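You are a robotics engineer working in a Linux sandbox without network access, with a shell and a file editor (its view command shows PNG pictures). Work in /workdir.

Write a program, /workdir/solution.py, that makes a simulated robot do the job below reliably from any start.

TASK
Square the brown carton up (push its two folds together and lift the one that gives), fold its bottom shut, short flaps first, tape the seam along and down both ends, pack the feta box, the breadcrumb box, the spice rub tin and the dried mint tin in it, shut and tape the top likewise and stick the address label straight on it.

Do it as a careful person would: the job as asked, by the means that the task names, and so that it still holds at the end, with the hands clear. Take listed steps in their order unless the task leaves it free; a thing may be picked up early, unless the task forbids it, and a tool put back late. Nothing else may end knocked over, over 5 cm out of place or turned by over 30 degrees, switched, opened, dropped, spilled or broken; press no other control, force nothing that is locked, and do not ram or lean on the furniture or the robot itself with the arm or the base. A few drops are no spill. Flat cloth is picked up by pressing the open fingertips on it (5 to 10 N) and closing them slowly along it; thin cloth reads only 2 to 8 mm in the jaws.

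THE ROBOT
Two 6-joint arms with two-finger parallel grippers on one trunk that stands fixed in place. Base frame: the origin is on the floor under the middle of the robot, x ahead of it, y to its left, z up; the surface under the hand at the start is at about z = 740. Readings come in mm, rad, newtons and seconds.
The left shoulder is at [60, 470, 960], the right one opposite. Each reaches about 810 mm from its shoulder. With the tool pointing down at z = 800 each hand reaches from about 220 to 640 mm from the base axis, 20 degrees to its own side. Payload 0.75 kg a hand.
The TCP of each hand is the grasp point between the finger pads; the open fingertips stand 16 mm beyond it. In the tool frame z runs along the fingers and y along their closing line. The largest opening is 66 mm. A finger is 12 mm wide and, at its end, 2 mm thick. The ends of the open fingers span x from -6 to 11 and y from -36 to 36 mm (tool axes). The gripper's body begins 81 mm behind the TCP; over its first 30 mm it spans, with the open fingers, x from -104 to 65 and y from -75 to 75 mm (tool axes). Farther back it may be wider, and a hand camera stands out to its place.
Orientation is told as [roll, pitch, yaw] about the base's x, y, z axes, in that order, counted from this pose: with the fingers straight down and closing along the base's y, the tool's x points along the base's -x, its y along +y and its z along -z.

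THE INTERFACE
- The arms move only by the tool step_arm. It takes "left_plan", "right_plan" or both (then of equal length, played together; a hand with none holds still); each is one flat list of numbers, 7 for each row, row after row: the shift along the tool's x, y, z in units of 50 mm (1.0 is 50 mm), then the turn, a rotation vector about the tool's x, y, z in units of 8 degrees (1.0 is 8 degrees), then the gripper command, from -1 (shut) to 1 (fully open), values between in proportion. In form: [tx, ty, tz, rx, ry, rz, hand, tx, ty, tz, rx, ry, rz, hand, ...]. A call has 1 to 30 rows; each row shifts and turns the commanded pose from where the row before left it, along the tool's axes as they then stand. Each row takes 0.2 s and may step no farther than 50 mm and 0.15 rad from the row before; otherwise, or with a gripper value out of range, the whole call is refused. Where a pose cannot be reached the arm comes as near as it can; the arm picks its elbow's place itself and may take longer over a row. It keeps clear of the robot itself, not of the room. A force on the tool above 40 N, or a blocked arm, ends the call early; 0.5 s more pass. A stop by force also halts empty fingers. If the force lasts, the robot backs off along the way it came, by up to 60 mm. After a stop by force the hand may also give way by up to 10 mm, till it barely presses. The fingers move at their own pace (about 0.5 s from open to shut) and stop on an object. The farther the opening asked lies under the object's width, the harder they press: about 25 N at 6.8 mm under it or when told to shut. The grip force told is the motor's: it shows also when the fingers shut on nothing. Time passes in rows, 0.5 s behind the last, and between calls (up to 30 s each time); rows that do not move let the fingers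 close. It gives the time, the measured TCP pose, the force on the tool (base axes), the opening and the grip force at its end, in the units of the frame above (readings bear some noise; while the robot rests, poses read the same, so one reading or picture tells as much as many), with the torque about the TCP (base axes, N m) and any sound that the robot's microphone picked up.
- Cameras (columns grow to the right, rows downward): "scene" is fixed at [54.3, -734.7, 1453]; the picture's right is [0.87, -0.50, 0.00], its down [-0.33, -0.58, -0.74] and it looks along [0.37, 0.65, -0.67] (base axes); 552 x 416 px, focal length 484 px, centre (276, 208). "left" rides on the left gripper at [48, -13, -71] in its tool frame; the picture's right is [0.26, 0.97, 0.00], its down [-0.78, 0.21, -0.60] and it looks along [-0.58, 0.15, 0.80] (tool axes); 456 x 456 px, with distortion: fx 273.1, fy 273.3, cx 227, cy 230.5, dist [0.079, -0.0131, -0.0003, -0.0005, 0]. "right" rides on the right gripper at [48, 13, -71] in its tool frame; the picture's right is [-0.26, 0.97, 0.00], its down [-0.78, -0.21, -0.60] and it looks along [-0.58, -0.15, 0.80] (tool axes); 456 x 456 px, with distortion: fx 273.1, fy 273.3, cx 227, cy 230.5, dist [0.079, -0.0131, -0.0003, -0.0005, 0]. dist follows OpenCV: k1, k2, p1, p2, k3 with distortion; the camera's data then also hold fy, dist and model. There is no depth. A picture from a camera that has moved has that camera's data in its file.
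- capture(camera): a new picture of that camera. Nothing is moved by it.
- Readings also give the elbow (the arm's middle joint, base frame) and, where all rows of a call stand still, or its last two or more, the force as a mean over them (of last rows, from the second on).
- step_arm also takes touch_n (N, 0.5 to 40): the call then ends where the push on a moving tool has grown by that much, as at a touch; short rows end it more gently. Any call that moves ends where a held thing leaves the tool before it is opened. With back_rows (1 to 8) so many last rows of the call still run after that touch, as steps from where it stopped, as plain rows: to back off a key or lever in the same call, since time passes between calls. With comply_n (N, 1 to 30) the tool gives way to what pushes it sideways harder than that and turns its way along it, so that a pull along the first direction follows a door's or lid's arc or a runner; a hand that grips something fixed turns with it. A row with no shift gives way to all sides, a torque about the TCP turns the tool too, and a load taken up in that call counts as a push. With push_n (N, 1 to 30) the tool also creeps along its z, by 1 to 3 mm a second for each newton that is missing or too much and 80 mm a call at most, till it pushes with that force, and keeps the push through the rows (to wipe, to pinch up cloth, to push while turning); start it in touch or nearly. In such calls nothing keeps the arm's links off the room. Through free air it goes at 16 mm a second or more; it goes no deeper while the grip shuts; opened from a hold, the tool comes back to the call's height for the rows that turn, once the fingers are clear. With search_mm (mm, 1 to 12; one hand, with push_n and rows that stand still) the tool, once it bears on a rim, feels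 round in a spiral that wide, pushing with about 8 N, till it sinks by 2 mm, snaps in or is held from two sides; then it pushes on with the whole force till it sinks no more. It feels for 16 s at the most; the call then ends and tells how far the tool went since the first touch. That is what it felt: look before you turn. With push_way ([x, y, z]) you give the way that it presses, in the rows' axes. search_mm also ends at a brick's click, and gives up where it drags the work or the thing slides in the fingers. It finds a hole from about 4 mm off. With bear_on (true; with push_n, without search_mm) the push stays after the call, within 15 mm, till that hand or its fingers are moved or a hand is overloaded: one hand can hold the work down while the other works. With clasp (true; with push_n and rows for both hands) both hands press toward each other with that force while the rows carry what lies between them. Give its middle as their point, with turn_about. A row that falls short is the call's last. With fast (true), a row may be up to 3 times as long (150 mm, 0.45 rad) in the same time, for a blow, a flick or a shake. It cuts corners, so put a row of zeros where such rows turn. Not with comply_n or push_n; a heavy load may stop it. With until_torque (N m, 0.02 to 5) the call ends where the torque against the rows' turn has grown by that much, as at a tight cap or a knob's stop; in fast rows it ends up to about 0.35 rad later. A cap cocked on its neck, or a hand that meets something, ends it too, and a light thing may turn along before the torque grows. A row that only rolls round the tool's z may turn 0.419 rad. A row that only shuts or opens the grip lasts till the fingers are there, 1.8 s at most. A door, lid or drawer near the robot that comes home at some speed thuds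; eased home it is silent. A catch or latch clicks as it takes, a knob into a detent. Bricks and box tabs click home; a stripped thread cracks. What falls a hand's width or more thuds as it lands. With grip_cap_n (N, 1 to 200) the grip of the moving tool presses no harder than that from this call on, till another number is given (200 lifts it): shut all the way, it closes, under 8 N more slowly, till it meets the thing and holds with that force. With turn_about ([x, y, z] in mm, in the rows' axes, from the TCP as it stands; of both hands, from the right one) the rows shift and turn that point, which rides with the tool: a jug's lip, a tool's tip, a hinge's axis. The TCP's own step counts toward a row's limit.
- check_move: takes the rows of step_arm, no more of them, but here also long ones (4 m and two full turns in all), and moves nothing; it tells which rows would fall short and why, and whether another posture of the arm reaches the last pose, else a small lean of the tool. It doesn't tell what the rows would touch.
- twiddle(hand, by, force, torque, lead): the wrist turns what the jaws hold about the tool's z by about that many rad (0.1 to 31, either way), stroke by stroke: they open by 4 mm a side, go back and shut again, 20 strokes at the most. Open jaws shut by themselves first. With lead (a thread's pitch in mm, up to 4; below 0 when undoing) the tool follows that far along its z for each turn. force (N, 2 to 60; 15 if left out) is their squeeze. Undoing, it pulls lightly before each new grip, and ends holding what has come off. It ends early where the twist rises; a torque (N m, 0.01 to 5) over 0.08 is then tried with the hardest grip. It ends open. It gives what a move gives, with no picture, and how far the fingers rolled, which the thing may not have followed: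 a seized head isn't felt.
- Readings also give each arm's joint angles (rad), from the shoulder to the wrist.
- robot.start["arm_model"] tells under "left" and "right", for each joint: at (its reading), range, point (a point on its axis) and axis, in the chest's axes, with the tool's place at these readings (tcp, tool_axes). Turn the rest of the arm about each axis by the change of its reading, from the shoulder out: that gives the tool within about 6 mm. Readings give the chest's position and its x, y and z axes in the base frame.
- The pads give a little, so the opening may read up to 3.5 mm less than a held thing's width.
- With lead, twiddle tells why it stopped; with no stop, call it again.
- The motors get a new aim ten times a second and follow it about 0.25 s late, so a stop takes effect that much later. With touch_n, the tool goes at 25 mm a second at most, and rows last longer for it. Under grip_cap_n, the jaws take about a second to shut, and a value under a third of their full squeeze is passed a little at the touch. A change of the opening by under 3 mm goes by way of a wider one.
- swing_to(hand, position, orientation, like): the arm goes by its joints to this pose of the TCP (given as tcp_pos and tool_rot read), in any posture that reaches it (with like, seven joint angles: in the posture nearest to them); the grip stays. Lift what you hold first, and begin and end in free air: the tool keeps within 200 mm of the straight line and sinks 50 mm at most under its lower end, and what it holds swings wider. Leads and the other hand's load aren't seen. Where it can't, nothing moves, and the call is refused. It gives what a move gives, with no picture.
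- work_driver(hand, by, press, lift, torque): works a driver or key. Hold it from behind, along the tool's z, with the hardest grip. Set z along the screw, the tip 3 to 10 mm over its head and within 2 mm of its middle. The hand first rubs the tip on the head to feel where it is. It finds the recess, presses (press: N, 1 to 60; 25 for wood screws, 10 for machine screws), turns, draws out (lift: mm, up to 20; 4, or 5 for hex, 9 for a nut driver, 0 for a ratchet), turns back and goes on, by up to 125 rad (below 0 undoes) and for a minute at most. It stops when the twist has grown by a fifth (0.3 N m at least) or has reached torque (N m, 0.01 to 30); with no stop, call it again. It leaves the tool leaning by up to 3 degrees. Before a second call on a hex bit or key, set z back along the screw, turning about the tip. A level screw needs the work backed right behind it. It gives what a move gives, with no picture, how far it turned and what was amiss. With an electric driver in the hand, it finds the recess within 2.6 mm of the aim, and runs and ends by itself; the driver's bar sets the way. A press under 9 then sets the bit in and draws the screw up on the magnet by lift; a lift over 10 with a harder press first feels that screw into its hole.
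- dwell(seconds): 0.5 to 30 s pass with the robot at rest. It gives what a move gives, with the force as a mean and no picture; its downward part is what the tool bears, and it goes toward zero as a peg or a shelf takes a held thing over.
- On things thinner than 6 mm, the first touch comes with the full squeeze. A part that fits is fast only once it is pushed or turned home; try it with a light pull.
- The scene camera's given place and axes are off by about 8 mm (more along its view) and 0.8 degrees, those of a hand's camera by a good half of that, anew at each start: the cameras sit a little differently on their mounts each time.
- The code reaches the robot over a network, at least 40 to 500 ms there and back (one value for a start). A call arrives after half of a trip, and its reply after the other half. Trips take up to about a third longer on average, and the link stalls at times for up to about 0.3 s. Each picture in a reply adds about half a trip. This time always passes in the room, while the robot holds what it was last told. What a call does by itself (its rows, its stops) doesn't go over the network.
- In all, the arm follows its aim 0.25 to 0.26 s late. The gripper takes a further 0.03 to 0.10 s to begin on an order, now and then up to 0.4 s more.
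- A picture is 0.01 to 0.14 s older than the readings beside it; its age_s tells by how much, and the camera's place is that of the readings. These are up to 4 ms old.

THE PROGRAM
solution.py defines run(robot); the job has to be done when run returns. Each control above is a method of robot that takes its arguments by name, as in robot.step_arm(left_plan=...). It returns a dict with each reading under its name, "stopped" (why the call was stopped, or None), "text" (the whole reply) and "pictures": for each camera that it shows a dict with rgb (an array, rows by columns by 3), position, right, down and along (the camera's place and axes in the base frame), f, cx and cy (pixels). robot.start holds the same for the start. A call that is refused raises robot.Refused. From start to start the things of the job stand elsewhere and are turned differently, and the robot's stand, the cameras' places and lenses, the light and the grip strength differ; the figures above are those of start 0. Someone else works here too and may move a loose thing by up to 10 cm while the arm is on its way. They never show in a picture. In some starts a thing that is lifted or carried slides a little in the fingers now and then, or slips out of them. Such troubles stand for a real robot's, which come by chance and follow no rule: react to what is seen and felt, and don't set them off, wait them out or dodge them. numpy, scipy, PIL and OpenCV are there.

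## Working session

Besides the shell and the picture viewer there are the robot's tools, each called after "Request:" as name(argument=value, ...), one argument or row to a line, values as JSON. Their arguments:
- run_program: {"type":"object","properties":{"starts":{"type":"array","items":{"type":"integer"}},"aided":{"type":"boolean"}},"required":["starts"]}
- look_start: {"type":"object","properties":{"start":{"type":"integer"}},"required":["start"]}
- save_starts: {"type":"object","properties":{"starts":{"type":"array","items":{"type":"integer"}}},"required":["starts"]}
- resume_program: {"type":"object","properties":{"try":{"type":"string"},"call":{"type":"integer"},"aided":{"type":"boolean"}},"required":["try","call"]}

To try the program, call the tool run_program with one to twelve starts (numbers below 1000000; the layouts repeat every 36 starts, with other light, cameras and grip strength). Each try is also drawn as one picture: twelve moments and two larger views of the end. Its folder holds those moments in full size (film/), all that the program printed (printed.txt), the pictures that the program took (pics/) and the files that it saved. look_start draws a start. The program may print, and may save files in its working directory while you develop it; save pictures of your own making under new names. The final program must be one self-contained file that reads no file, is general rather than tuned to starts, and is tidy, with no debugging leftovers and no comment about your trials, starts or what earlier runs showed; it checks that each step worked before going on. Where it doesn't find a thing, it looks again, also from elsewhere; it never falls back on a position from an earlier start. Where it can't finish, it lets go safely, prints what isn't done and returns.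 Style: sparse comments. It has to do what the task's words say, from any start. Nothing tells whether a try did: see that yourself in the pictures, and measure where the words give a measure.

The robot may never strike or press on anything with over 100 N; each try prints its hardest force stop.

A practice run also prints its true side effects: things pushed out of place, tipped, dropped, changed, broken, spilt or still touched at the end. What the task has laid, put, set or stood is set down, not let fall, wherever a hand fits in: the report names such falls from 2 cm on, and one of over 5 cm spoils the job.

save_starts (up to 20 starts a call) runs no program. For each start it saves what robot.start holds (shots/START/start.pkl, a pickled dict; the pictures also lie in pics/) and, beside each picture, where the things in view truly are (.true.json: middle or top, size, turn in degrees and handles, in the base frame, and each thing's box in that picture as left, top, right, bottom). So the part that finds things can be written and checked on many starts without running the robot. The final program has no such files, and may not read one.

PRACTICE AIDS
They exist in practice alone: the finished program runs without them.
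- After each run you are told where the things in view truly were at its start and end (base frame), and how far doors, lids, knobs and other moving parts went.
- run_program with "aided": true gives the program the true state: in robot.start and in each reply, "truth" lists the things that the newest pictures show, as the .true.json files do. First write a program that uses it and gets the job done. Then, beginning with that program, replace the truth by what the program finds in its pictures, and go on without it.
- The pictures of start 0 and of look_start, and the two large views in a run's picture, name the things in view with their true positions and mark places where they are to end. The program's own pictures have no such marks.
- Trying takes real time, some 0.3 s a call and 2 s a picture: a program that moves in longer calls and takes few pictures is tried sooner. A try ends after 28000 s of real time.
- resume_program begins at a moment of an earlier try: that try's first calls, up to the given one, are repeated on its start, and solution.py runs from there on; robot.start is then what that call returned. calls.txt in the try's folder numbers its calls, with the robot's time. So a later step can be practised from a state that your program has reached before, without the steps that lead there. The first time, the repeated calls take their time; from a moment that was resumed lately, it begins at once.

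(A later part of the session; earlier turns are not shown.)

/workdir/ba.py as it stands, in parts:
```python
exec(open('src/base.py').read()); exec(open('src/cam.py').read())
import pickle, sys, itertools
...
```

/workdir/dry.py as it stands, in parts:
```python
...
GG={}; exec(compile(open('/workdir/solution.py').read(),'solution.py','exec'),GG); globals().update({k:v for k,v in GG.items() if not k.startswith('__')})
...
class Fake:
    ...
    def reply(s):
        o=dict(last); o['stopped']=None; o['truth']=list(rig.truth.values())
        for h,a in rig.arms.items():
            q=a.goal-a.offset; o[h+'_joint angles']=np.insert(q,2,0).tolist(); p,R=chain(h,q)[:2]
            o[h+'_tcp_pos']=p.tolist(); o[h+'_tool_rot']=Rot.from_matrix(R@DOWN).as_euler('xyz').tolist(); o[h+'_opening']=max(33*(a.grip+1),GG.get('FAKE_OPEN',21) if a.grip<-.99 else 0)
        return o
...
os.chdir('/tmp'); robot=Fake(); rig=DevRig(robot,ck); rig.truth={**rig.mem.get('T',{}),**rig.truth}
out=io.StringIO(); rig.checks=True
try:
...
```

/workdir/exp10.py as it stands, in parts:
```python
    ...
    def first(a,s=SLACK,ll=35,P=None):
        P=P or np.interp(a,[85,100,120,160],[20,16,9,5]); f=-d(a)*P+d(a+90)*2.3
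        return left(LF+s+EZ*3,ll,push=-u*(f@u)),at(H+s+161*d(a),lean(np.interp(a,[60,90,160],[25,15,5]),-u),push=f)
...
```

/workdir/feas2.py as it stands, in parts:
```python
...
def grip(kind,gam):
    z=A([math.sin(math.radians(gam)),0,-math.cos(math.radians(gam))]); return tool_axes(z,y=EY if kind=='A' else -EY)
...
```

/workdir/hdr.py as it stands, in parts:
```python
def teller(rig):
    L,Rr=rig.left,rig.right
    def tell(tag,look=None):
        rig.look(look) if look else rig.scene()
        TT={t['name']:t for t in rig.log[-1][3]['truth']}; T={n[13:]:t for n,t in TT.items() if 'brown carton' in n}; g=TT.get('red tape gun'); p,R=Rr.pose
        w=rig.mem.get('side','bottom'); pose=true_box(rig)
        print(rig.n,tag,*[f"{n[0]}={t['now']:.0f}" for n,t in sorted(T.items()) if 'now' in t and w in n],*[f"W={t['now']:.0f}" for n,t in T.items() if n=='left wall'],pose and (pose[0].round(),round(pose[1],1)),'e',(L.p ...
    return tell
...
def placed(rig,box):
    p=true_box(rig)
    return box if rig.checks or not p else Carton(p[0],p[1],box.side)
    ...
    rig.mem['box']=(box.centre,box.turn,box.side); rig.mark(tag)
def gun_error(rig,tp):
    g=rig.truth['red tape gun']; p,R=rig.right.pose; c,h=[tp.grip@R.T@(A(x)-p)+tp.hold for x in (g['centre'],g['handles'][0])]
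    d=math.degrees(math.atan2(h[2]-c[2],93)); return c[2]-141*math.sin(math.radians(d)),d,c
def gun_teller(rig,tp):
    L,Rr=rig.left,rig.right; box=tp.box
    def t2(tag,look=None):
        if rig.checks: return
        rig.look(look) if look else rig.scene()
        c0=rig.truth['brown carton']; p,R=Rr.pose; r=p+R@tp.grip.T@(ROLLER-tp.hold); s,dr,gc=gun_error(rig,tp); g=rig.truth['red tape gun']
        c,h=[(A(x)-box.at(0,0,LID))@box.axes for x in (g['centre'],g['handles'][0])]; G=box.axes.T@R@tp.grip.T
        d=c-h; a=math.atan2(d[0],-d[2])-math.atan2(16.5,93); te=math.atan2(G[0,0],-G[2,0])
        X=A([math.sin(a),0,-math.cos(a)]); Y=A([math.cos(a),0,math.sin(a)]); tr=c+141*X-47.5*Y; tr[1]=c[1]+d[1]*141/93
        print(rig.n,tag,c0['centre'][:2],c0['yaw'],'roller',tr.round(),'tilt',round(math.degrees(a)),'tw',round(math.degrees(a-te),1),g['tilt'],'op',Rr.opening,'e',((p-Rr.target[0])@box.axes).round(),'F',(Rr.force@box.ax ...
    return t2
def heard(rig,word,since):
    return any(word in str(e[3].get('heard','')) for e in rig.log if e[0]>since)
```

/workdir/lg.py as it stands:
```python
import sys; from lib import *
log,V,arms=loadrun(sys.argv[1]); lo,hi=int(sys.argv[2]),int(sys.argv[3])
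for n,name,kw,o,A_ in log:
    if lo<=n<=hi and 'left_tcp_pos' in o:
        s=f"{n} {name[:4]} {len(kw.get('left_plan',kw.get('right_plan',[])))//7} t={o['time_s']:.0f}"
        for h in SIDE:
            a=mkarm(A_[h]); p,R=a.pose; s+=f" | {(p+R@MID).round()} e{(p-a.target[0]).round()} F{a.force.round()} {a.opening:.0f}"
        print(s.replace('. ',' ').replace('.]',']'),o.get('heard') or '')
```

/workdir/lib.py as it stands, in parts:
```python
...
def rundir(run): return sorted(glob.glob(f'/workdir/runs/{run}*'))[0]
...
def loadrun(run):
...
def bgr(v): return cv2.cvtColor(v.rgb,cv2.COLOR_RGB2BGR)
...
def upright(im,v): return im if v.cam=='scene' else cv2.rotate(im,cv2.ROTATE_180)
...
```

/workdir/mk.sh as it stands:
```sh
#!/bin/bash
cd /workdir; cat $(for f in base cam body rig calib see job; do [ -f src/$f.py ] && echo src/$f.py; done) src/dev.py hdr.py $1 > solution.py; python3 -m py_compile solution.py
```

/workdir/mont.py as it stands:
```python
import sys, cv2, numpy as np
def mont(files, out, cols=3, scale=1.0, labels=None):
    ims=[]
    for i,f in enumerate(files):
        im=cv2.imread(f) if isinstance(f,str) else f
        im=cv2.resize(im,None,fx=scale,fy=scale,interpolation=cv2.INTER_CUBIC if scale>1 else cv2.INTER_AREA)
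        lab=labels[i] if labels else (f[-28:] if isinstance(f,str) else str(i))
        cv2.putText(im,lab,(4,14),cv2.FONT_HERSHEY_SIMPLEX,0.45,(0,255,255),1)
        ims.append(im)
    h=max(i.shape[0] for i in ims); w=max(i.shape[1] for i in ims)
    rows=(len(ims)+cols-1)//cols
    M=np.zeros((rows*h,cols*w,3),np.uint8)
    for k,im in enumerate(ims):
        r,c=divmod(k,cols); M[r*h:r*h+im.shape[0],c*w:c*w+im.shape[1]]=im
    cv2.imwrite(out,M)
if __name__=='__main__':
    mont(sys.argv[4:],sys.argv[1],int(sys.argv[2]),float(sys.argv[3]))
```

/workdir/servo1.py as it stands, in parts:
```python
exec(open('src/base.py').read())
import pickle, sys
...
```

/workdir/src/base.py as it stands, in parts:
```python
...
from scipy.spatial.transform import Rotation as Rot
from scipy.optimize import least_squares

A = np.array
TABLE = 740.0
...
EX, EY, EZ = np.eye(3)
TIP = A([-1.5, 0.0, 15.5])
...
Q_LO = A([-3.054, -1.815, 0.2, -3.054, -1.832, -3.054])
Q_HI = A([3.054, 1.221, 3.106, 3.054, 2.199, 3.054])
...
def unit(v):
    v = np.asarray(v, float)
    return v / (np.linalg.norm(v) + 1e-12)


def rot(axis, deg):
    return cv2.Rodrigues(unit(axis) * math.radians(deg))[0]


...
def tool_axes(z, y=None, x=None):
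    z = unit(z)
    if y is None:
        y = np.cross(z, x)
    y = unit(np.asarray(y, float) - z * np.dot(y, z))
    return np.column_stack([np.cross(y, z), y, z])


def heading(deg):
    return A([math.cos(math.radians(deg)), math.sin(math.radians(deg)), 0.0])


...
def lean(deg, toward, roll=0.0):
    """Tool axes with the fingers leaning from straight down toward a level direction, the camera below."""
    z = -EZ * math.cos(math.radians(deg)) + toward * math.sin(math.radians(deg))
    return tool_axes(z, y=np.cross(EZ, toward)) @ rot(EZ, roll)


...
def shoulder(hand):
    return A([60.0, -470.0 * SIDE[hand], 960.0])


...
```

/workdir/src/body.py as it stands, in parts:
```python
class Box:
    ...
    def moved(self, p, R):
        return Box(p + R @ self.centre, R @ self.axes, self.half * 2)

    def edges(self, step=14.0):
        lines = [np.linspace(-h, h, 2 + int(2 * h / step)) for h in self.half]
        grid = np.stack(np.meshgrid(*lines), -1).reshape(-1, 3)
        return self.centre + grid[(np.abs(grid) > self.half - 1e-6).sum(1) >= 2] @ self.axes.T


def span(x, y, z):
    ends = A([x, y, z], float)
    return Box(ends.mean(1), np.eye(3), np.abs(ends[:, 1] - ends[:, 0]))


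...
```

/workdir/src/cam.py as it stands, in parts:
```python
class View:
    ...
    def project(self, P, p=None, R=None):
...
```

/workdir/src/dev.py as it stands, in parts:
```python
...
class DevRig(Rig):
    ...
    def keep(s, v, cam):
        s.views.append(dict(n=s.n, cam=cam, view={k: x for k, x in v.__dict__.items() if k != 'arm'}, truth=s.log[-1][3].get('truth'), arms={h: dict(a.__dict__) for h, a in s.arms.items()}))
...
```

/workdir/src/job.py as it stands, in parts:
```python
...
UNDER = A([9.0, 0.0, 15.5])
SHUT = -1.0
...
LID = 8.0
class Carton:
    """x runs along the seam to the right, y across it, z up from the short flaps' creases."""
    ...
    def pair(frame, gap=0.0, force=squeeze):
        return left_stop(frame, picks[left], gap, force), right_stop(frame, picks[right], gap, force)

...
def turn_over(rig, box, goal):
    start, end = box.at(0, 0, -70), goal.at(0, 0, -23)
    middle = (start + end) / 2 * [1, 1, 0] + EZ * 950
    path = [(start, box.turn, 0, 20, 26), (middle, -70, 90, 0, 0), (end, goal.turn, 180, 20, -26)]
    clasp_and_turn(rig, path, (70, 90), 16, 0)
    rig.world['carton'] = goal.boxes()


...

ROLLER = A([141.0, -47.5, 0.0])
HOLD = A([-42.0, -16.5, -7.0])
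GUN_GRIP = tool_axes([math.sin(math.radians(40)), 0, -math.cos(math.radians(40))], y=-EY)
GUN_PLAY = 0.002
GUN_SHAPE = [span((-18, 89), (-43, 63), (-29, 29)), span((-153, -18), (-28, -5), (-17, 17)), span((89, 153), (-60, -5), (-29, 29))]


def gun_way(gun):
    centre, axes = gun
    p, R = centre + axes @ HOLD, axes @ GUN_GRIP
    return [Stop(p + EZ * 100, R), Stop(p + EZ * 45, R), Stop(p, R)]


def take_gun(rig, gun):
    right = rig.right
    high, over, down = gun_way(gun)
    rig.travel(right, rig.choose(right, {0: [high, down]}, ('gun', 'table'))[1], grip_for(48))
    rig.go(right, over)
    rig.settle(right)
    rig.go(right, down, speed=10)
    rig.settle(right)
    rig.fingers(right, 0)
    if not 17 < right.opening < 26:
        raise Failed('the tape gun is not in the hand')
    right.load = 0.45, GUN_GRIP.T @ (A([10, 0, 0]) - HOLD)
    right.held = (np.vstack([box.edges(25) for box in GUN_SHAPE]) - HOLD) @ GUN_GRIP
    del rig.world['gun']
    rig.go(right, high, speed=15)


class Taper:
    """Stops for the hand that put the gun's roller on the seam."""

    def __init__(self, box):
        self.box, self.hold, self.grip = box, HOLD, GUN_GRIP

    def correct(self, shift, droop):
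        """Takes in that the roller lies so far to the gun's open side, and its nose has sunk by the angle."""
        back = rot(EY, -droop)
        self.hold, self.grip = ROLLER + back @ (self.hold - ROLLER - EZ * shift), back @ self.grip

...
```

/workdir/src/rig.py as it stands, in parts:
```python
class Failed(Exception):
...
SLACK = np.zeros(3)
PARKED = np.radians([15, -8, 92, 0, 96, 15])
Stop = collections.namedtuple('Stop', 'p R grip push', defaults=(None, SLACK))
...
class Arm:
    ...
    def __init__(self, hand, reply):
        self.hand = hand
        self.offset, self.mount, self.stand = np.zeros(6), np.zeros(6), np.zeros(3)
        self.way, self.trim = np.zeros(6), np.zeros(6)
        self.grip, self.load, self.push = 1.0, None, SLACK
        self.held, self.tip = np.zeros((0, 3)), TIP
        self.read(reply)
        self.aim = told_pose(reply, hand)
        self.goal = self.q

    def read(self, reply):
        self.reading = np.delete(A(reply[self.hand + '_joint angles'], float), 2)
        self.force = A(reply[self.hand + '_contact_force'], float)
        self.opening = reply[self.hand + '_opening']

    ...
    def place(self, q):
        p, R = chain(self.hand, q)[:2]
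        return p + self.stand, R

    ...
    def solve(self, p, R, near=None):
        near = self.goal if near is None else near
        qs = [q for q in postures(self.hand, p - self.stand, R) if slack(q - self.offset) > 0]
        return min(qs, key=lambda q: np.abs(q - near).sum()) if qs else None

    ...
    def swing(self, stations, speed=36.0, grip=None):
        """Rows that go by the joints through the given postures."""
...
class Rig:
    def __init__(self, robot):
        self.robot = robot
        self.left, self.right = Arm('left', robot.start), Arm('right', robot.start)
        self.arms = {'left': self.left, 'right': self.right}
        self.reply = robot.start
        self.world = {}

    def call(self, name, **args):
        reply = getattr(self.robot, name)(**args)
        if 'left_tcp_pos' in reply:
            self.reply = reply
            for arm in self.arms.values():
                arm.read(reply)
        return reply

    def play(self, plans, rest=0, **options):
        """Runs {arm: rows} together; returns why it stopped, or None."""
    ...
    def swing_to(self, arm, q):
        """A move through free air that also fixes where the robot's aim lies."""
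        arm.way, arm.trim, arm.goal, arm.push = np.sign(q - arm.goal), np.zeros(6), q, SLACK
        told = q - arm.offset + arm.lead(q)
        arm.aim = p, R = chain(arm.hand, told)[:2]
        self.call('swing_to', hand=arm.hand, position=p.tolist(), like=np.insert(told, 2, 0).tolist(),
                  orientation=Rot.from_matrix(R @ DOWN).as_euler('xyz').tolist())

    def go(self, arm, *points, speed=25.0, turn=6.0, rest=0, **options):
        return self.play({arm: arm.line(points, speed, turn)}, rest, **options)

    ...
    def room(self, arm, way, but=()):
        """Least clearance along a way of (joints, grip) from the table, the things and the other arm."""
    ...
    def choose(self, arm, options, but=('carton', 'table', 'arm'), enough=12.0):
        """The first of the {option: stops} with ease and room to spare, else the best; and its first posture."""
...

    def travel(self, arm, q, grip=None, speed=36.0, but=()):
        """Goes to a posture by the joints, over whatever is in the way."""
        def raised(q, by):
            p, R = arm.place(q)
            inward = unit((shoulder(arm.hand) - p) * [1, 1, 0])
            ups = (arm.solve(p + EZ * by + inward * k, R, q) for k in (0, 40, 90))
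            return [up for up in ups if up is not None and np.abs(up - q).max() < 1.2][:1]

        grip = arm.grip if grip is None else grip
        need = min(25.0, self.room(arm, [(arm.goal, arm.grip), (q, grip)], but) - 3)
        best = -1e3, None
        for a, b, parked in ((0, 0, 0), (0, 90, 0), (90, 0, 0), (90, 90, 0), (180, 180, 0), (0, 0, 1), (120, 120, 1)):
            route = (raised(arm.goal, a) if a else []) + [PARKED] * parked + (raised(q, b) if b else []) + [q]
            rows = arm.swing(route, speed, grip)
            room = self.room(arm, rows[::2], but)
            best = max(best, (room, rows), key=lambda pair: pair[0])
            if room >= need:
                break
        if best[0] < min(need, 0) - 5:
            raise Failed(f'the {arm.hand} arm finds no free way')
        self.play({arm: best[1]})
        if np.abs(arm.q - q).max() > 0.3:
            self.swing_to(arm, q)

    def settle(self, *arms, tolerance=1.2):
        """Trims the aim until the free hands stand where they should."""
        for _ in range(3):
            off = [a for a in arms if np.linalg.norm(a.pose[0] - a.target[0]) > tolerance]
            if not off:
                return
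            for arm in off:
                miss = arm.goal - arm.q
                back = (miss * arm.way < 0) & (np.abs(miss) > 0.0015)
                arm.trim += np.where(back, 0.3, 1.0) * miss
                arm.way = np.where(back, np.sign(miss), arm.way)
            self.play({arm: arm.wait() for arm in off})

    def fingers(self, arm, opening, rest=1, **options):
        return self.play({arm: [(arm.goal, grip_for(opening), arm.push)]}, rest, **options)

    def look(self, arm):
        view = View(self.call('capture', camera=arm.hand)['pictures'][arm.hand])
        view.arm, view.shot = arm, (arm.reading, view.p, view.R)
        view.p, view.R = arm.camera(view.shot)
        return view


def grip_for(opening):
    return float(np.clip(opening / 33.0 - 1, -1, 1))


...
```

View /workdir/v/a.png

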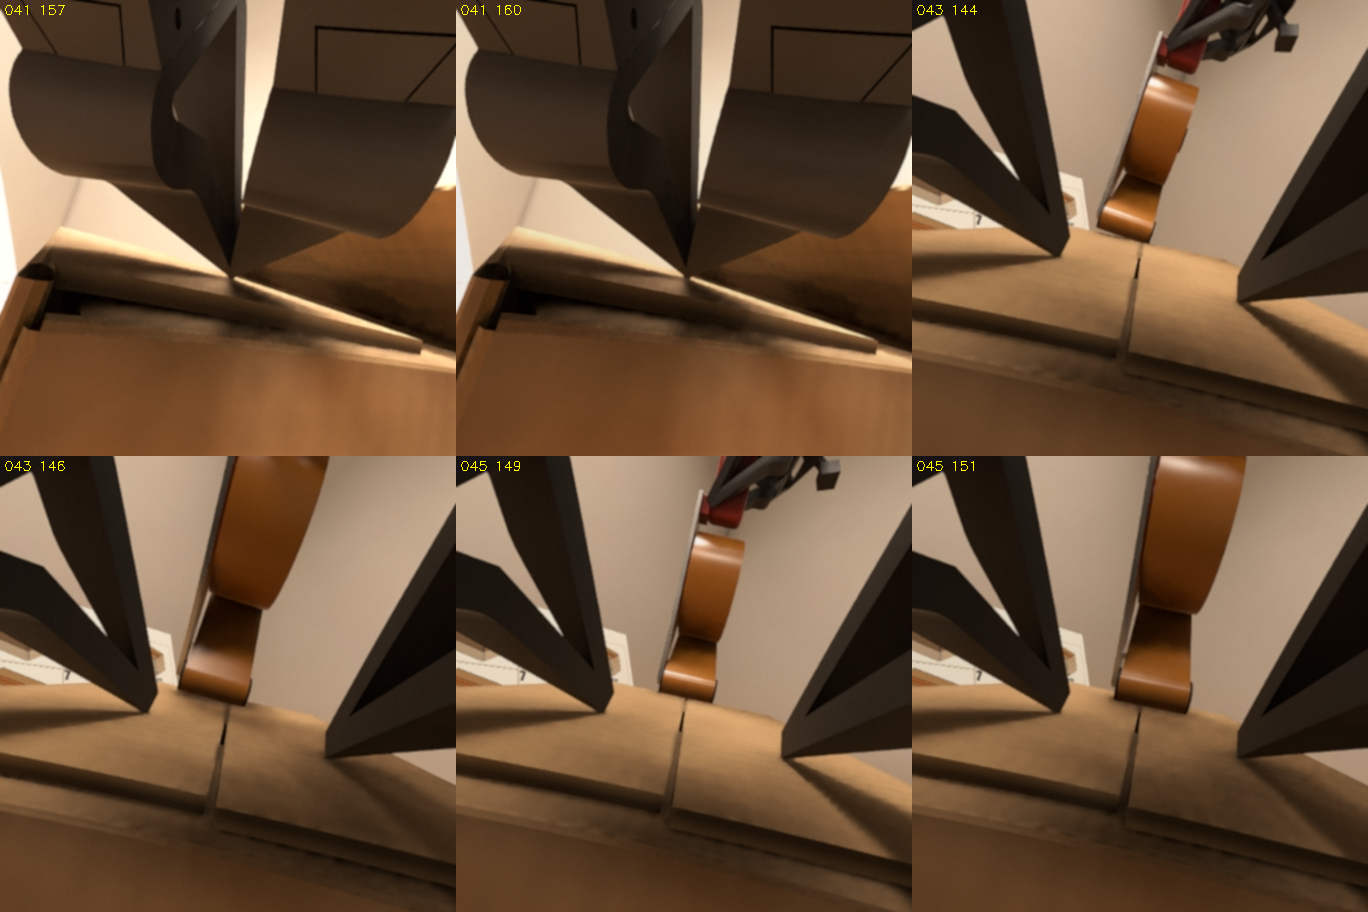

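```bash
cd /workdir && cat exp19.py exp20.py | head -40; python3 -c "
from lib import *
for run,n in (('043',144),('045',149)):
    log,V,arms=loadrun(run); v=[v for v in V if v.n==n][0]
    h=cv2.cvtColor(upright(bgr(v),v),cv2.COLOR_BGR2HSV)
    print(h[110:230:20,245 if n==144 else 250].tolist(),h[300,150],h[100,150],h[215,215])
"
```

```text
RESUME='/workdir/runs/044_start25/ck_stuck.pkl'
def experiment(rig):
    L,Rr=rig.left,rig.right; box=Carton(*rig.mem['box']); tp=Taper(box); t2=gun_teller(rig,tp); tp.correct(-23.6,8.3)
    rig.go(Rr,*tp.round_edge(1,5),speed=6); t2('edge',L)
    rig.go(Rr,tp.at(45,12,20,9,-10),speed=8); t2('top',L); rig.scene(); rig.mark('top')
    pin_aside(rig,box); t2('aside'); rig.mark('aside')
    rig.go(Rr,tp.at(-100,12,53,9,-10),speed=8,turn=2); t2('far'); rig.mark('far')
    rig.go(Rr,*tp.round_edge(-1,53),tp.at(-130.5,-72,53,-9,-7),speed=6); t2('down'); rig.mark('down')
RESUME='/workdir/runs/040_start25/ck_held.pkl'
def experiment(rig):
    L,Rr=rig.left,rig.right; t=rig.mem['T']['red tape gun']
    for i,(slant,x,z) in enumerate(((35,-42,-14),(35,-42,-8),(35,-42,0),(35,-42,8),(10,-40,-11),(10,-40,0))):
        c,ax=A(t['centre']),rot(EZ,t['yaw']); c[2]=769; R=ax@gun_grip(slant); p=c+ax@A([x,-16.5,z])
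        if i==0: rig.travel(Rr,Rr.solve(p+EZ*90,R,PARKED),.5)
        rig.go(Rr,Stop(p+EZ*40,R)); rig.settle(Rr); rig.go(Rr,Stop(p,R),speed=10); rig.settle(Rr); rig.fingers(Rr,0); op=Rr.opening
        Rr.load=0.45,R.T@ax@A([20-x,16,0]); rig.go(Rr,Stop(p+EZ*50,R),speed=10); out=[]
        for k in range(2):
            rig.look(Rr); g=rig.truth['red tape gun']; out.append((g['tilt'],g['centre'][2],g['handles'][0][2])); 
            if k==0: rig.call('dwell',seconds=3)
        print(slant,x,z,op,out,Rr.pose[0].round())
        rig.go(Rr,Stop(p+EZ*2,R),speed=8); Rr.load=None; rig.fingers(Rr,48); rig.go(Rr,Stop(p+EZ*40,R)); rig.look(Rr); t=rig.truth['red tape gun']
[[13, 199, 149], [13, 217, 127], [13, 220, 110], [12, 245, 76], [14, 227, 45], [14, 112, 162]] [ 15 137 140] [ 14  71 193] [ 14  86 251]
[[13, 193, 147], [13, 218, 123], [13, 221, 105], [12, 248, 68], [13, 240, 35], [14, 212, 143]] [ 15 135 134] [ 15  71 187] [ 13  96 225]
```

```bash
cd /workdir && python3 - <<'EOF'
s=open('src/cam.py').read()
s+='''
    def sample(self, image, P):
        """The image's values where the points lie; 0 outside the picture."""
        P = np.asarray(P, float)
        uv = self.project(P.reshape(-1, 3))
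        uv[(P.reshape(-1, 3) - self.p) @ self.R[:, 2] < 15] = -9
        values = [map_coordinates(layer, uv.T[::-1], order=1) for layer in np.atleast_3d(image).transpose(2, 0, 1)]
        return np.stack(values, -1).reshape(P.shape[:-1] + image.shape[2:])
'''
open('src/cam.py','w').write(s)
s=open('src/base.py').read()
s=s.replace("from scipy.optimize import least_squares","from scipy.ndimage import map_coordinates\nfrom scipy.optimize import least_squares")
open('src/base.py','w').write(s)
s=open('src/job.py').read()
s=s[:s.index("ROLLER = A(")]+'''ROLLER = A([141.0, -47.5, 0.0])
HOLD = A([-42.0, -16.5, -7.0])
GUN_GRIP = tool_axes([math.sin(math.radians(40)), 0, -math.cos(math.radians(40))], y=-EY)
GUN_PLAY = 0.002
GUN_SHAPE = [span((-18, 89), (-43, 63), (-29, 29)), span((-153, -18), (-28, -5), (-17, 17)), span((89, 153), (-60, -5), (-29, 29))]


class Gun:
    """The tape gun: x runs from the handle to the roller, z through the roll. It lies at home."""

    def __init__(self, centre, turn):
        self.home = A([centre[0], centre[1], TABLE + 29]), rot(EZ, turn)
        self.hold, self.grip = HOLD, GUN_GRIP

    def boxes(self):
        return [box.moved(*self.home) for box in GUN_SHAPE]

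    def over_home(self, height, force=0.0):
        centre, axes = self.home
        return Stop(centre + axes @ self.hold + EZ * height, axes @ self.grip, None, -EZ * force)

    def correct(self, shift, droop):
        """Takes in that the roller lies so far along z, and that the nose has sunk by the angle."""
        back = rot(EY, -droop)
        self.hold, self.grip = ROLLER + back @ (self.hold - ROLLER - EZ * shift), back @ self.grip

    def load(self, arm):
        arm.load, arm.tip = (0.45, (A([10, 0, 0]) - self.hold) @ self.grip), (ROLLER - self.hold) @ self.grip
        arm.held = (np.vstack([box.edges(25) for box in GUN_SHAPE]) - self.hold) @ self.grip

    def at(self, box, x, z, tilt, along=0.0, up=0.0):
        """The roller at x, z over the lid, the handle tilted ahead, pushing along the run and up."""
        ahead, g = -box.e, math.radians(tilt)
        down, side = -EZ * math.cos(g) - ahead * math.sin(g), np.cross(EZ, ahead)
        axes, push = np.column_stack([down, np.cross(side, down), side]), ahead * along + EZ * up
        twist = GUN_PLAY * np.cross(ROLLER - self.hold, push @ axes)[2]
        return Stop(box.at(x, 0, LID + z) + axes @ (self.hold - ROLLER), axes @ rot(EZ, twist) @ self.grip, None, push)

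    def on_edge(self, box, side, turn, tilt, press, pull):
        """The roller on an edge of the lid; the turn counts from the right wall over the lid (90) to the left wall."""
        s, c = math.sin(math.radians(turn)), math.cos(math.radians(turn))
        return self.at(box, side * 118.5 + 12 * c, 12 * s, tilt, press * c + pull * s, pull * c - press * s)


def take_gun(rig, gun):
    right = rig.right
    rig.travel(right, rig.choose(right, {0: [gun.over_home(100), gun.over_home(0)]}, ('gun', 'table'))[1], grip_for(48))
    rig.go(right, gun.over_home(45))
    rig.settle(right)
    rig.go(right, gun.over_home(0), speed=10)
    rig.settle(right)
    rig.fingers(right, 0)
    if not 17 < right.opening < 26:
        raise Failed('the tape gun is not in the hand')
    gun.load(right)
    del rig.world['gun']
    rig.go(right, gun.over_home(100), speed=15)


def put_gun_back(rig, gun):
    right = rig.right
    rig.travel(right, rig.choose(right, {0: [gun.over_home(90), gun.over_home(0)]}, ('table',))[1], speed=24)
    rig.go(right, gun.over_home(35), speed=15)
    rig.settle(right, tolerance=2.5)
    rig.go(right, gun.over_home(0, 3), speed=6)
    right.unload()
    rig.go(right, gun.over_home(0))
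    rig.fingers(right, 44)
    rig.go(right, gun.over_home(45), speed=12)
    rig.go(right, gun.over_home(100))
    rig.world['gun'] = gun.boxes()


def tape_colour(view):
    hue, sat, val = cv2.split(cv2.cvtColor(view.rgb, cv2.COLOR_RGB2HSV).astype(np.float32))
    return np.clip((sat - 130) / 50, 0, 1) * (hue > 6) * (hue < 24) * (val > 25)


def gun_error(view, gun, pose):
    """How far the roller lies off along its axle, and the droop, from the tape's edges; None if unseen."""
    p, R = pose
    rows = A([(141, -59), (135, -58), (126, -56), (55, -39), (45, -42), (35, -43), (20, -41)], float)
    z = np.arange(-90.0, 91)
    points = np.dstack([np.repeat(rows[:, None], len(z), 1), np.tile(z, (len(rows), 1))])
    seen = view.sample(tape_colour(view), p + (points - gun.hold) @ gun.grip @ R.T)
    band = np.r_[[-1 / 20] * 10, [0] * 2, [1 / 45] * 45, [0] * 2, [-1 / 20] * 10]
    fits = [np.convolve(row, band, 'same') for row in seen]
    shift, droop = np.meshgrid(np.arange(-55, 30, 0.5), np.arange(-8, 20, 0.25))
    score = np.mean([np.interp(shift + (141 - x) * np.sin(np.radians(droop)), z, fit) for x, fit in zip(rows[:, 0], fits)], 0)
    score -= 0.0004 * np.abs(shift + 175 * np.sin(np.radians(droop)))
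    if score.max() < 0.55:
        return None
    best = score > score.max() - 0.03
    return shift[best].mean(), droop[best].mean()


def pin_aside(rig, box):
    left = rig.left
    rig.world['lane'] = [span((-330, 120), (-32, 32), (-100, 260)).moved(box.at(0, 0, 0), box.axes)]
    ways = {(k, h): [at(box.at(-62, 58, z), lean(k, heading(box.turn + h)), SHUT, tip=UNDER) for z in (LID + 25, LID)]
            for h in (-46, -38, -54, -30) for k in (56, 62)}
    pick, q = rig.choose(left, ways)
    del rig.world['lane']
    p, R = left.target
    rig.go(left, Stop(p + EZ * 10, R), Stop(p + EZ * 30, R), speed=10)
    rig.play({left: left.swing([q], 25, SHUT)})
    rig.settle(left, tolerance=2.0)
    rig.go(left, ways[pick][1]._replace(push=-EZ * 20), speed=8)


def aim_gun(rig, box, gun):
    right = rig.right
    way = [gun.at(box, 155, 45, 5), gun.at(box, 131, -50, 5), gun.at(box, 0, 12, 22), gun.at(box, -118, 12, 34), gun.at(box, -131, -60, 80)]
    rig.travel(right, rig.choose(right, {0: way}, ('carton', 'table', 'arm', 'leaflet'))[1], speed=24)
    for x, z in ((155, 45), (155, 45), (130, 70), (100, 50)):
        rig.go(right, gun.at(box, x, z, 5), speed=12)
        rig.settle(right, tolerance=2.5)
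        error = gun_error(rig.look(rig.left), gun, right.pose)
        print('gun error', error)
        if error:
            gun.correct(*error)
            gun.load(right)
            if abs(error[0]) < 8:
                return
    raise Failed('the roller of the tape gun is not in sight')


def start_tape(rig, box, gun):
    right = rig.right
    rig.go(right, gun.at(box, 155, 30, 5), gun.at(box, 152, -50, 5), speed=14)
    for press in (8, 11, 13):
        rig.settle(right, tolerance=2.5)
        rig.heard.clear()
        rig.go(right, gun.at(box, 130.5, -50, 5, press), speed=5, rest=2)
        rig.go(right, gun.at(box, 130.5, -10, 5, press, 4), speed=6)
        if 'rip' in rig.heard:
            return
        rig.go(right, gun.at(box, 150, -10, 5), gun.at(box, 150, -50, 5), speed=10)
    raise Failed('the tape does not take')


def draw_tape(rig, box, gun):
    right = rig.right
    rig.go(right, *[gun.on_edge(box, 1, turn, 5, 8, 4) for turn in (0, 22, 45, 68, 90)], speed=6)
    rig.go(right, gun.at(box, 95, 12, 10, 5, -14), gun.at(box, 35, 12, 20, 5, -14), speed=9)
    pin_aside(rig, box)
    rig.go(right, gun.at(box, -60, 12, 28, 5, -14), gun.at(box, -105, 12, 30, 5, -14), speed=10)
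    rig.go(right, *[gun.on_edge(box, -1, turn, tilt, press, 5)
                    for turn, tilt, press in ((90, 34, 13), (112, 48, 10), (135, 62, 8), (158, 72, 7), (180, 77, 7))], speed=6, turn=4)
    rig.go(right, gun.at(box, -130.5, -18, 77, -10, -4), gun.at(box, -130.5, -50, 77, -12, -3), speed=7, rest=1)
    whole = 'snap' not in rig.heard
    rig.heard.clear()
    rig.go(right, gun.at(box, -131, -48, 60, -6), gun.at(box, -165, -50, 52), gun.at(box, -170, 60, 52), speed=10, turn=4, rest=2)
    for z in (90, 130):
        if 'snap' not in rig.heard:
            rig.go(right, gun.at(box, -170, z, 45), speed=10, rest=4)
    if 'snap' not in rig.heard:
        raise Failed('the tape is not cut')
    return whole


def withdraw(rig, arm, shift):
    p, R = arm.target
    rig.go(arm, Stop(p + unit(shift) * 10, R), Stop(p + shift, R), speed=15)
'''
open('src/job.py','w').write(s)
s=open('src/rig.py').read()
s=s.replace("""        self.grip, self.load, self.push = 1.0, None, SLACK
        self.held, self.tip = np.zeros((0, 3)), TIP
""","""        self.grip, self.push = 1.0, SLACK
        self.unload()
""").replace("""    def read(self, reply):
""","""    def unload(self):
        self.load, self.held, self.tip = None, np.zeros((0, 3)), TIP

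    def read(self, reply):
""").replace("""        self.world = {}
""","""        self.world, self.heard = {}, []
""").replace("""        if 'left_tcp_pos' in reply:
""","""        self.heard += str(reply.get('heard', '')).replace(',', ' ').split()
        if 'left_tcp_pos' in reply:
""")
open('src/rig.py','w').write(s)
s=open('hdr.py').read()
s=s.replace("def gun_error(rig,tp):","def true_gun_error(rig,tp):").replace("s,dr,gc=gun_error(rig,tp)","s,dr,gc=true_gun_error(rig,tp)").replace("def gun_teller(rig,tp):\n    L,Rr=rig.left,rig.right; box=tp.box","def gun_teller(rig,tp,box):\n    L,Rr=rig.left,rig.right")
s+='''def true_gun(rig):
    t=rig.truth.get('red tape gun') or rig.mem['T']['red tape gun']; return Gun(t['centre'],t['yaw'])
'''
open('hdr.py','w').write(s)
s=open('dry.py').read()
s=s.replace("o=dict(last); o['stopped']=None;","o=dict(last); o['stopped']=None; o['heard']='rip, snap';").replace("out=io.StringIO();","GG.update(GG.get('FAKES',{})); out=io.StringIO();")
open('dry.py','w').write(s)
EOF
python3 -c "
from lib import *
for run,n,c in (('043',144,None),('043',146,None),('045',149,(-23.6,8.3)),('045',151,(-23.6,8.3))):
    log,V,arms=loadrun(run); v=[v for v in V if v.n==n][0]; gun=Gun((0,0),0)
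    if c: gun.correct(*c)
    g=v.truth['red tape gun']; p,R=v.arms['right'].pose; cc,h=[gun.grip@R.T@(A(x)-p)+gun.hold for x in (g['centre'],g['handles'][0])]
    d=math.degrees(math.atan2(h[2]-cc[2],93))
    print(gun_error(v,gun,(p,R)),cc[2]-141*math.sin(math.radians(d)),d)
"
```

```text
(np.float64(-19.96212121212121), np.float64(7.799242424242424)) -18.116734354816646 6.47328194149951
(np.float64(-17.107142857142858), np.float64(6.130952380952381)) -17.350523221015294 6.411503618317079
(np.float64(-2.971830985915493), np.float64(0.8485915492957746)) -3.7309315493790773 1.1663800674848697
(np.float64(0.4803921568627451), np.float64(-0.1568627450980392)) -0.17412321225104832 0.4776334663399165
```

```bash
cd /workdir && cat > exp23.py <<'EOF'
RESUME='/workdir/runs/040_start25/ck_held.pkl'
FAKES={'gun_error':lambda *a:(0,0)}
def experiment(rig):
    L,Rr=rig.left,rig.right; box=Carton(*rig.mem['box']); gun=true_gun(rig); t2=gun_teller(rig,gun,box); tell=teller(rig)
    print(box.centre,box.turn,list(rig.world))
    take_gun(rig,gun); aim_gun(rig,box,gun); t2('aimed')
    start_tape(rig,box,gun); t2('started')
    print('whole',draw_tape(rig,box,gun)); t2('cut')
    withdraw(rig,L,EZ*60-box.e*30)
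    put_gun_back(rig,gun); tell('put'); print(rig.truth['red tape gun'])
    box=placed(rig,box); keep(rig,box,'taped')
    goal=Carton([415,-225],-50,'top')
    turn_over(rig,box,goal); rig.mem['side']='top'; tell('over')
    keep(rig,placed(rig,goal),'over')
EOF
./mk.sh exp23.py && python3 dry.py
```

```text
Traceback (most recent call last):
  File "/workdir/dry.py", line 24, in <module>
    with contextlib.redirect_stdout(out): GG['experiment'](rig)
                                          ~~~~~~~~~~~~~~~~^^^^^
  File "solution.py", line 1156, in experiment
    put_gun_back(rig,gun); tell('put'); print(rig.truth['red tape gun'])
    ~~~~~~~~~~~~^^^^^^^^^
  File "solution.py", line 933, in put_gun_back
    rig.travel(right, rig.choose(right, {0: [gun.over_home(90), gun.over_home(0)]}, ('table',))[1], speed=24)
    ~~~~~~~~~~^^^^^^^^^^^^^^^^^^^^^^^^^^^^^^^^^^^^^^^^^^^^^^^^^^^^^^^^^^^^^^^^^^^^^^^^^^^^^^^^^^^^^^^^^^^^^^^
  File "solution.py", line 459, in travel
    raise Failed(f'the {arm.hand} arm finds no free way')
Failed: the right arm finds no free wayPICK take_gun right 13 0
CHK 127 n=3 take_gun r:gun=7@2
CHK 128 n=5 take_gun r:gun=6@0 r:table=9@4
CHK 129 n=1 take_gun r:gun=-12@0 r:table=9@0
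PICK aim_gun right 25 0
PICK pin_aside left 15 (62, -46)
PICK put_gun_back right 13 0
```

```bash
cd /workdir && sed -i 's/    withdraw(rig,L,EZ\*60-box.e\*30)/    withdraw(rig,L,EZ*60-box.e*30); rig.travel(L,PARKED,1.)/' exp23.py && ./mk.sh exp23.py && time python3 dry.py
```

```text
Traceback (most recent call last):
  File "/workdir/dry.py", line 24, in <module>
    with contextlib.redirect_stdout(out): GG['experiment'](rig)
                                          ~~~~~~~~~~~~~~~~^^^^^
  File "solution.py", line 1156, in experiment
    put_gun_back(rig,gun); tell('put'); print(rig.truth['red tape gun'])
    ~~~~~~~~~~~~^^^^^^^^^
  File "solution.py", line 933, in put_gun_back
    rig.travel(right, rig.choose(right, {0: [gun.over_home(90), gun.over_home(0)]}, ('table',))[1], speed=24)
    ~~~~~~~~~~^^^^^^^^^^^^^^^^^^^^^^^^^^^^^^^^^^^^^^^^^^^^^^^^^^^^^^^^^^^^^^^^^^^^^^^^^^^^^^^^^^^^^^^^^^^^^^^
  File "solution.py", line 459, in travel
    raise Failed(f'the {arm.hand} arm finds no free way')
Failed: the right arm finds no free wayPICK take_gun right 13 0
CHK 127 n=3 take_gun r:gun=7@2
CHK 128 n=5 take_gun r:gun=6@0 r:table=9@4
CHK 129 n=1 take_gun r:gun=-12@0 r:table=9@0
PICK aim_gun right 25 0
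PICK pin_aside left 15 (62, -46)
PICK put_gun_back right 13 0

real	0m1.054s
user	0m1.206s
sys	0m0.052s
```

```bash
cd /workdir && python3 - <<'EOF'
s=open('src/rig.py').read()
old=s[s.index("    def travel(self"):s.index("    def settle(self")]
new='''    def routes(self, arm, q):
        """Lists of postures that lead to q, the plainest first."""
        def raised(q, by):
            p, R = arm.place(q)
            inward = unit((shoulder(arm.hand) - p) * [1, 1, 0])
            ups = (arm.solve(p + EZ * by + inward * k, R, q) for k in (0, 40, 90))
            return [up for up in ups if by and up is not None and np.abs(up - q).max() < 1.2][:1]

        for a, b, parked in ((0, 0, 0), (0, 90, 0), (90, 0, 0), (90, 90, 0), (180, 180, 0), (0, 0, 1), (120, 120, 1)):
            yield raised(arm.goal, a) + [PARKED] * parked + raised(q, b) + [q]
        dice = np.random.default_rng(0)
        for k in range(70):
            via = arm.goal + (q - arm.goal) * dice.random(6) + dice.normal([0, -0.35, 0, 0, 0, 0], [0.1, 0.2, 0.25, 0.2, 0.3, 0.2])
            yield raised(arm.goal, 60 * (k % 3)) + [np.clip(via, Q_LO + 0.15, Q_HI - 0.15)] + raised(q, 70 * (k % 2)) + [q]

    def travel(self, arm, q, grip=None, speed=36.0, but=()):
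        """Goes to a posture by the joints, over whatever is in the way."""
        grip = arm.grip if grip is None else grip
        need = min(25.0, self.room(arm, [(arm.goal, arm.grip), (q, grip)], but) - 3)
        best = -1e3, None
        for route in self.routes(arm, q):
            rows = arm.swing(route, speed, grip)
            best = max(best, (self.room(arm, rows[::2], but), rows), key=lambda pair: pair[0])
            if best[0] >= need:
                break
        if best[0] < min(need, 0) - 5:
            raise Failed(f'the {arm.hand} arm finds no free way')
        self.play({arm: best[1]})
        if np.abs(arm.q - q).max() > 0.3:
            self.swing_to(arm, q)

'''
open('src/rig.py','w').write(s.replace(old,new))
EOF
./mk.sh exp23.py && time python3 dry.py
```

```text
dry ok 168 calls 135 sPICK take_gun right 13 0
CHK 127 n=3 take_gun r:gun=7@2
CHK 128 n=5 take_gun r:gun=6@0 r:table=9@4
CHK 129 n=1 take_gun r:gun=-12@0 r:table=9@0
PICK aim_gun right 25 0
PICK pin_aside left 15 (62, -46)
PICK put_gun_back right 13 0
CHK 154 n=6 put_gun_back r:table=0@5
CHK 155 n=1 put_gun_back r:table=9@0
CHK 156 n=1 put_gun_back r:table=9@0
PICK clasp_and_turn left 19 (180, 0, 1)
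CHK 160 n=26 clasp_and_turn l:sing=2@18
PICK clasp_and_turn right 4 180
CHK 164 n=55 clasp_and_turn r:lim=6@38

real	0m1.386s
user	0m1.503s
sys	0m0.084s
```

Request:
resume_program(
  try="040_start25",
  call=124,
  aided=true,
)

```text
start 25: the program ran to its end; ended at 343 s after 34 calls; force stops 0; side effects: kit carton back bottom is still touched; kit gun is still touched; picture: runs/049_start25/film.png
truly, at the start (base frame, mm): brown carton middle [460.0, -163.0, 742.0], turned -90.0 degrees; feta box middle [443.0, 239.0, 766.0], turned -92.0 degrees; brown carton inside top [415.0, -163.0, 823.0], turned -90.0 degrees; breadcrumb box middle [347.0, 243.0, 768.0], turned -92.0 degrees; spice rub tin middle [439.0, 129.0, 767.0], turned 178.0 degrees; dried mint tin middle [343.0, 133.0, 769.0], turned 178.0 degrees; address label middle [581.0, 60.0, 815.0], turned -90.0 degrees; goods board middle [393.0, 193.0, 744.0], turned 178.0 degrees; brown carton left bottom flap middle [372.0, -128.0, 748.0], turned to 0.0 degrees (shut 90.0, open 0.0); brown carton front bottom flap middle [368.0, -163.0, 742.0], turned to 0.0 degrees (shut 90.0, open 0.0); brown carton left wall middle [459.0, -128.0, 748.0], turned to 2.0 degrees (shut 90.0, open 0.0); label feeder middle [607.0, 60.0, 777.0], turned -90.0 degrees; brown carton back bottom flap middle [369.0, -323.0, 751.0], turned to 0.0 degrees (shut 90.0, open 0.0); brown carton right bottom flap middle [373.0, -358.0, 745.0], turned to -0.0 degrees (shut 90.0, open 0.0); brown carton back wall middle [460.0, -323.0, 751.0], turned to 178.0 degrees (shut 90.0, open 0.0); brown carton left top flap middle [547.0, -127.0, 748.0], turned to 0.0 degrees (shut 90.0, open 0.0)
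truly, at the end (base frame, mm): brown carton middle [326.0, -262.0, 871.0], turned -53.0 degrees; feta box middle [443.0, 239.0, 766.0], turned -92.0 degrees; brown carton inside top [391.0, -213.0, 916.0], turned -53.0 degrees; breadcrumb box middle [347.0, 243.0, 768.0], turned -92.0 degrees; spice rub tin middle [439.0, 129.0, 767.0], turned 178.0 degrees; dried mint tin middle [343.0, 133.0, 769.0], turned 178.0 degrees; address label middle [581.0, 60.0, 815.0], turned -90.0 degrees; brown carton back bottom flap middle [426.0, -191.0, 922.0], turned to 90.3 degrees (shut 90.0, open 0.0); brown carton left bottom flap middle [346.0, -154.0, 918.0], turned to 90.4 degrees (shut 90.0, open 0.0); red tape gun middle [249.0, -64.0, 1184.0], turned -69.0 degrees; brown carton back wall middle [459.0, -166.0, 871.0], turned to 91.3 degrees (shut 90.0, open 0.0); brown carton front bottom flap middle [358.0, -237.0, 922.0], turned to 90.2 degrees (shut 90.0, open 0.0); brown carton left wall middle [322.0, -121.0, 871.0], turned to 88.7 degrees (shut 90.0, open 0.0); brown carton right bottom flap middle [438.0, -275.0, 918.0], turned to 90.4 degrees (shut 90.0, open 0.0); brown carton right wall middle [462.0, -308.0, 871.0], turned to 88.7 degrees (shut 90.0, open 0.0); brown carton front top flap middle [326.0, -262.0, 780.0], turned to 0.7 degrees (shut 90.0, open 0.0)
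truly, parts that move: brown carton left bottom flap turns from 90 (shut) to 0 (open) degrees: 0 at the start, 0 to 90.4 on the way, 90.4 at the end; brown carton front bottom flap turns from 90 (shut) to 0 (open) degrees: 0 at the start, 0 to 90.3 on the way, 90.2 at the end; brown carton left wall turns from 90 (shut) to 0 (open) degrees: 2 at the start, 2 to 88.7 on the way, 88.7 at the end; brown carton back bottom flap turns from 90 (shut) to 0 (open) degrees: 0 at the start, 0 to 90.3 on the way, 90.3 at the end; brown carton right bottom flap turns from 90 (shut) to 0 (open) degrees: -0 at the start, -0 to 90.5 on the way, 90.4 at the end; brown carton back wall turns from 90 (shut) to 0 (open) degrees: 178 at the start, 91.3 to 178 on the way, 91.3 at the end; brown carton left top flap turns from 90 (shut) to 0 (open) degrees: 0 at the start, 0 to 0 on the way, 0 at the end; brown carton right wall turns from 90 (shut) to 0 (open) degrees: 88.7 at the start, 88.7 to 88.7 on the way, 88.7 at the end
[ 411.5 -231.   740. ] -50.38279791512731 ['feta', 'breadcrumb', 'spice', 'dried', 'address', 'goods', 'label', 'gun', 'carton']
gun error (np.float64(-8.232558139534884), np.float64(3.6802325581395348))
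gun error (np.float64(1.3206521739130435), np.float64(-0.8179347826086957))
141 aimed [347.0, -282.0] -50.0 roller [158.   2.  43.] tilt 5 tw -0.2 90 op 21.8 e [ 1. -0.  1.] F [ 3.  7. -3.] [-0. -0. 28.]
144 SOUND rip
145 started [347.0, -282.0] -50.0 roller [135.   5.  -9.] tilt 9 tw 6.2 91 op 23.1 e [-7.  1.  3.] F [  4.   2. -10.] [-0. -0. 30.]
146 SOUND rip
152 SOUND snap
Traceback (most recent call last):
  File "solution.py", line 1106, in run
    try: experiment(rig)
         ~~~~~~~~~~^^^^^
  File "solution.py", line 1161, in experiment
    print('whole',draw_tape(rig,box,gun)); t2('cut')
                  ~~~~~~~~~^^^^^^^^^^^^^
  File "solution.py", line 1036, in draw_tape
    raise Failed('the tape is not cut')
<run_path>.Failed: the tape is not cut
```

```bash
cd /workdir && python3 lg.py 049 144 160; python3 -c "
from lib import *
fs=sorted(glob.glob(rundir('049')+'/film/*')); print([f[-11:] for f in fs])
mont([cv2.imread(f) for f in fs[6:12]],'v/a.png',3,.8,[f[-8:-4] for f in fs[6:12]])"
```

```text
144 step 7 t=301 | [ 374 -188  926] e[-2  0 -4] F[-0 -0 30] 66 | [ 514 -326 1090] e[-4  6  3] F[  4  -2 -10] 23 rip
146 step 6 t=303 | [ 374 -188  926] e[-2  0 -4] F[-0  0 29] 66 | [ 508 -323 1101] e[-2 -0 -8] F[10 -2  2] 23 rip
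147 step 16 t=307 | [ 372 -189  925] e[-4 -0 -4] F[ 0 -1 28] 66 | [ 422 -226 1098] e[-7 -2 -9] F[ 6  2 11] 26 
148 step 7 t=310 | [ 373 -188  955] e[-3  0 -5] F[-1  1 -4] 66 | [ 421 -225 1098] e[-8 -1 -9] F[ 5  1 10] 26 
149 step 12 t=313 | [ 416 -148  948] e[-0  1 -7] F[-10  11   0] 0 | [ 421 -225 1098] e[-8 -1 -9] F[4 1 9] 26 
150 step 1 t=314 | [ 417 -148  955] e[ 1  1 -1] F[-2  2 -3] 0 | [ 421 -225 1098] e[-8 -1 -9] F[4 2 9] 26 
151 step 4 t=316 | [ 416 -148  926] e[-0  1 -5] F[ 6 -6 24] 0 | [ 420 -225 1098] e[-8 -1 -9] F[4 0 8] 26 
152 step 19 t=321 | [ 416 -148  927] e[-1  1 -4] F[ 5 -6 26] 0 | [ 314  -89 1084] e[ -7   4 -15] F[-0 -7 -2] 26 snap
153 step 30 t=328 | [ 415 -148  926] e[-1  1 -4] F[ 3 -3 26] 0 | [ 251   -7 1004] e[ 5 -4 -7] F[ 2 -9 -1] 23 
154 step 4 t=329 | [ 415 -148  927] e[-1  1 -4] F[ 2 -3 26] 0 | [250  -4 990] e[ 8 -7 -4] F[  2 -11  -2] 23 
155 step 9 t=332 | [ 415 -148  926] e[-1  1 -5] F[ 3 -2 26] 0 | [254  -5 949] e[13 -7  4] F[0 3 7] 25 
156 step 23 t=337 | [ 415 -148  926] e[-1  1 -5] F[ 1 -1 26] 0 | [ 242   -3 1118] e[-2 -3  4] F[ 0 -2 -9] 22 
157 step 9 t=340 | [ 415 -148  926] e[-1  1 -4] F[ 2 -2 25] 0 | [ 254  -13 1159] e[-1 -1  2] F[-0  0 -9] 22 
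158 step 8 t=342 | [ 415 -148  926] e[-1  1 -4] F[ 1 -2 25] 0 | [ 254  -14 1194] e[-1 -1 -3] F[ -0 -11 -11] 22 
['00_256s.png', '01_256s.png', '02_256s.png', '03_270s.png', '04_288s.png', '05_294s.png', '06_294s.png', '07_301s.png', '08_321s.png', '09_340s.png', '10_340s.png', '11_343s.png']
```

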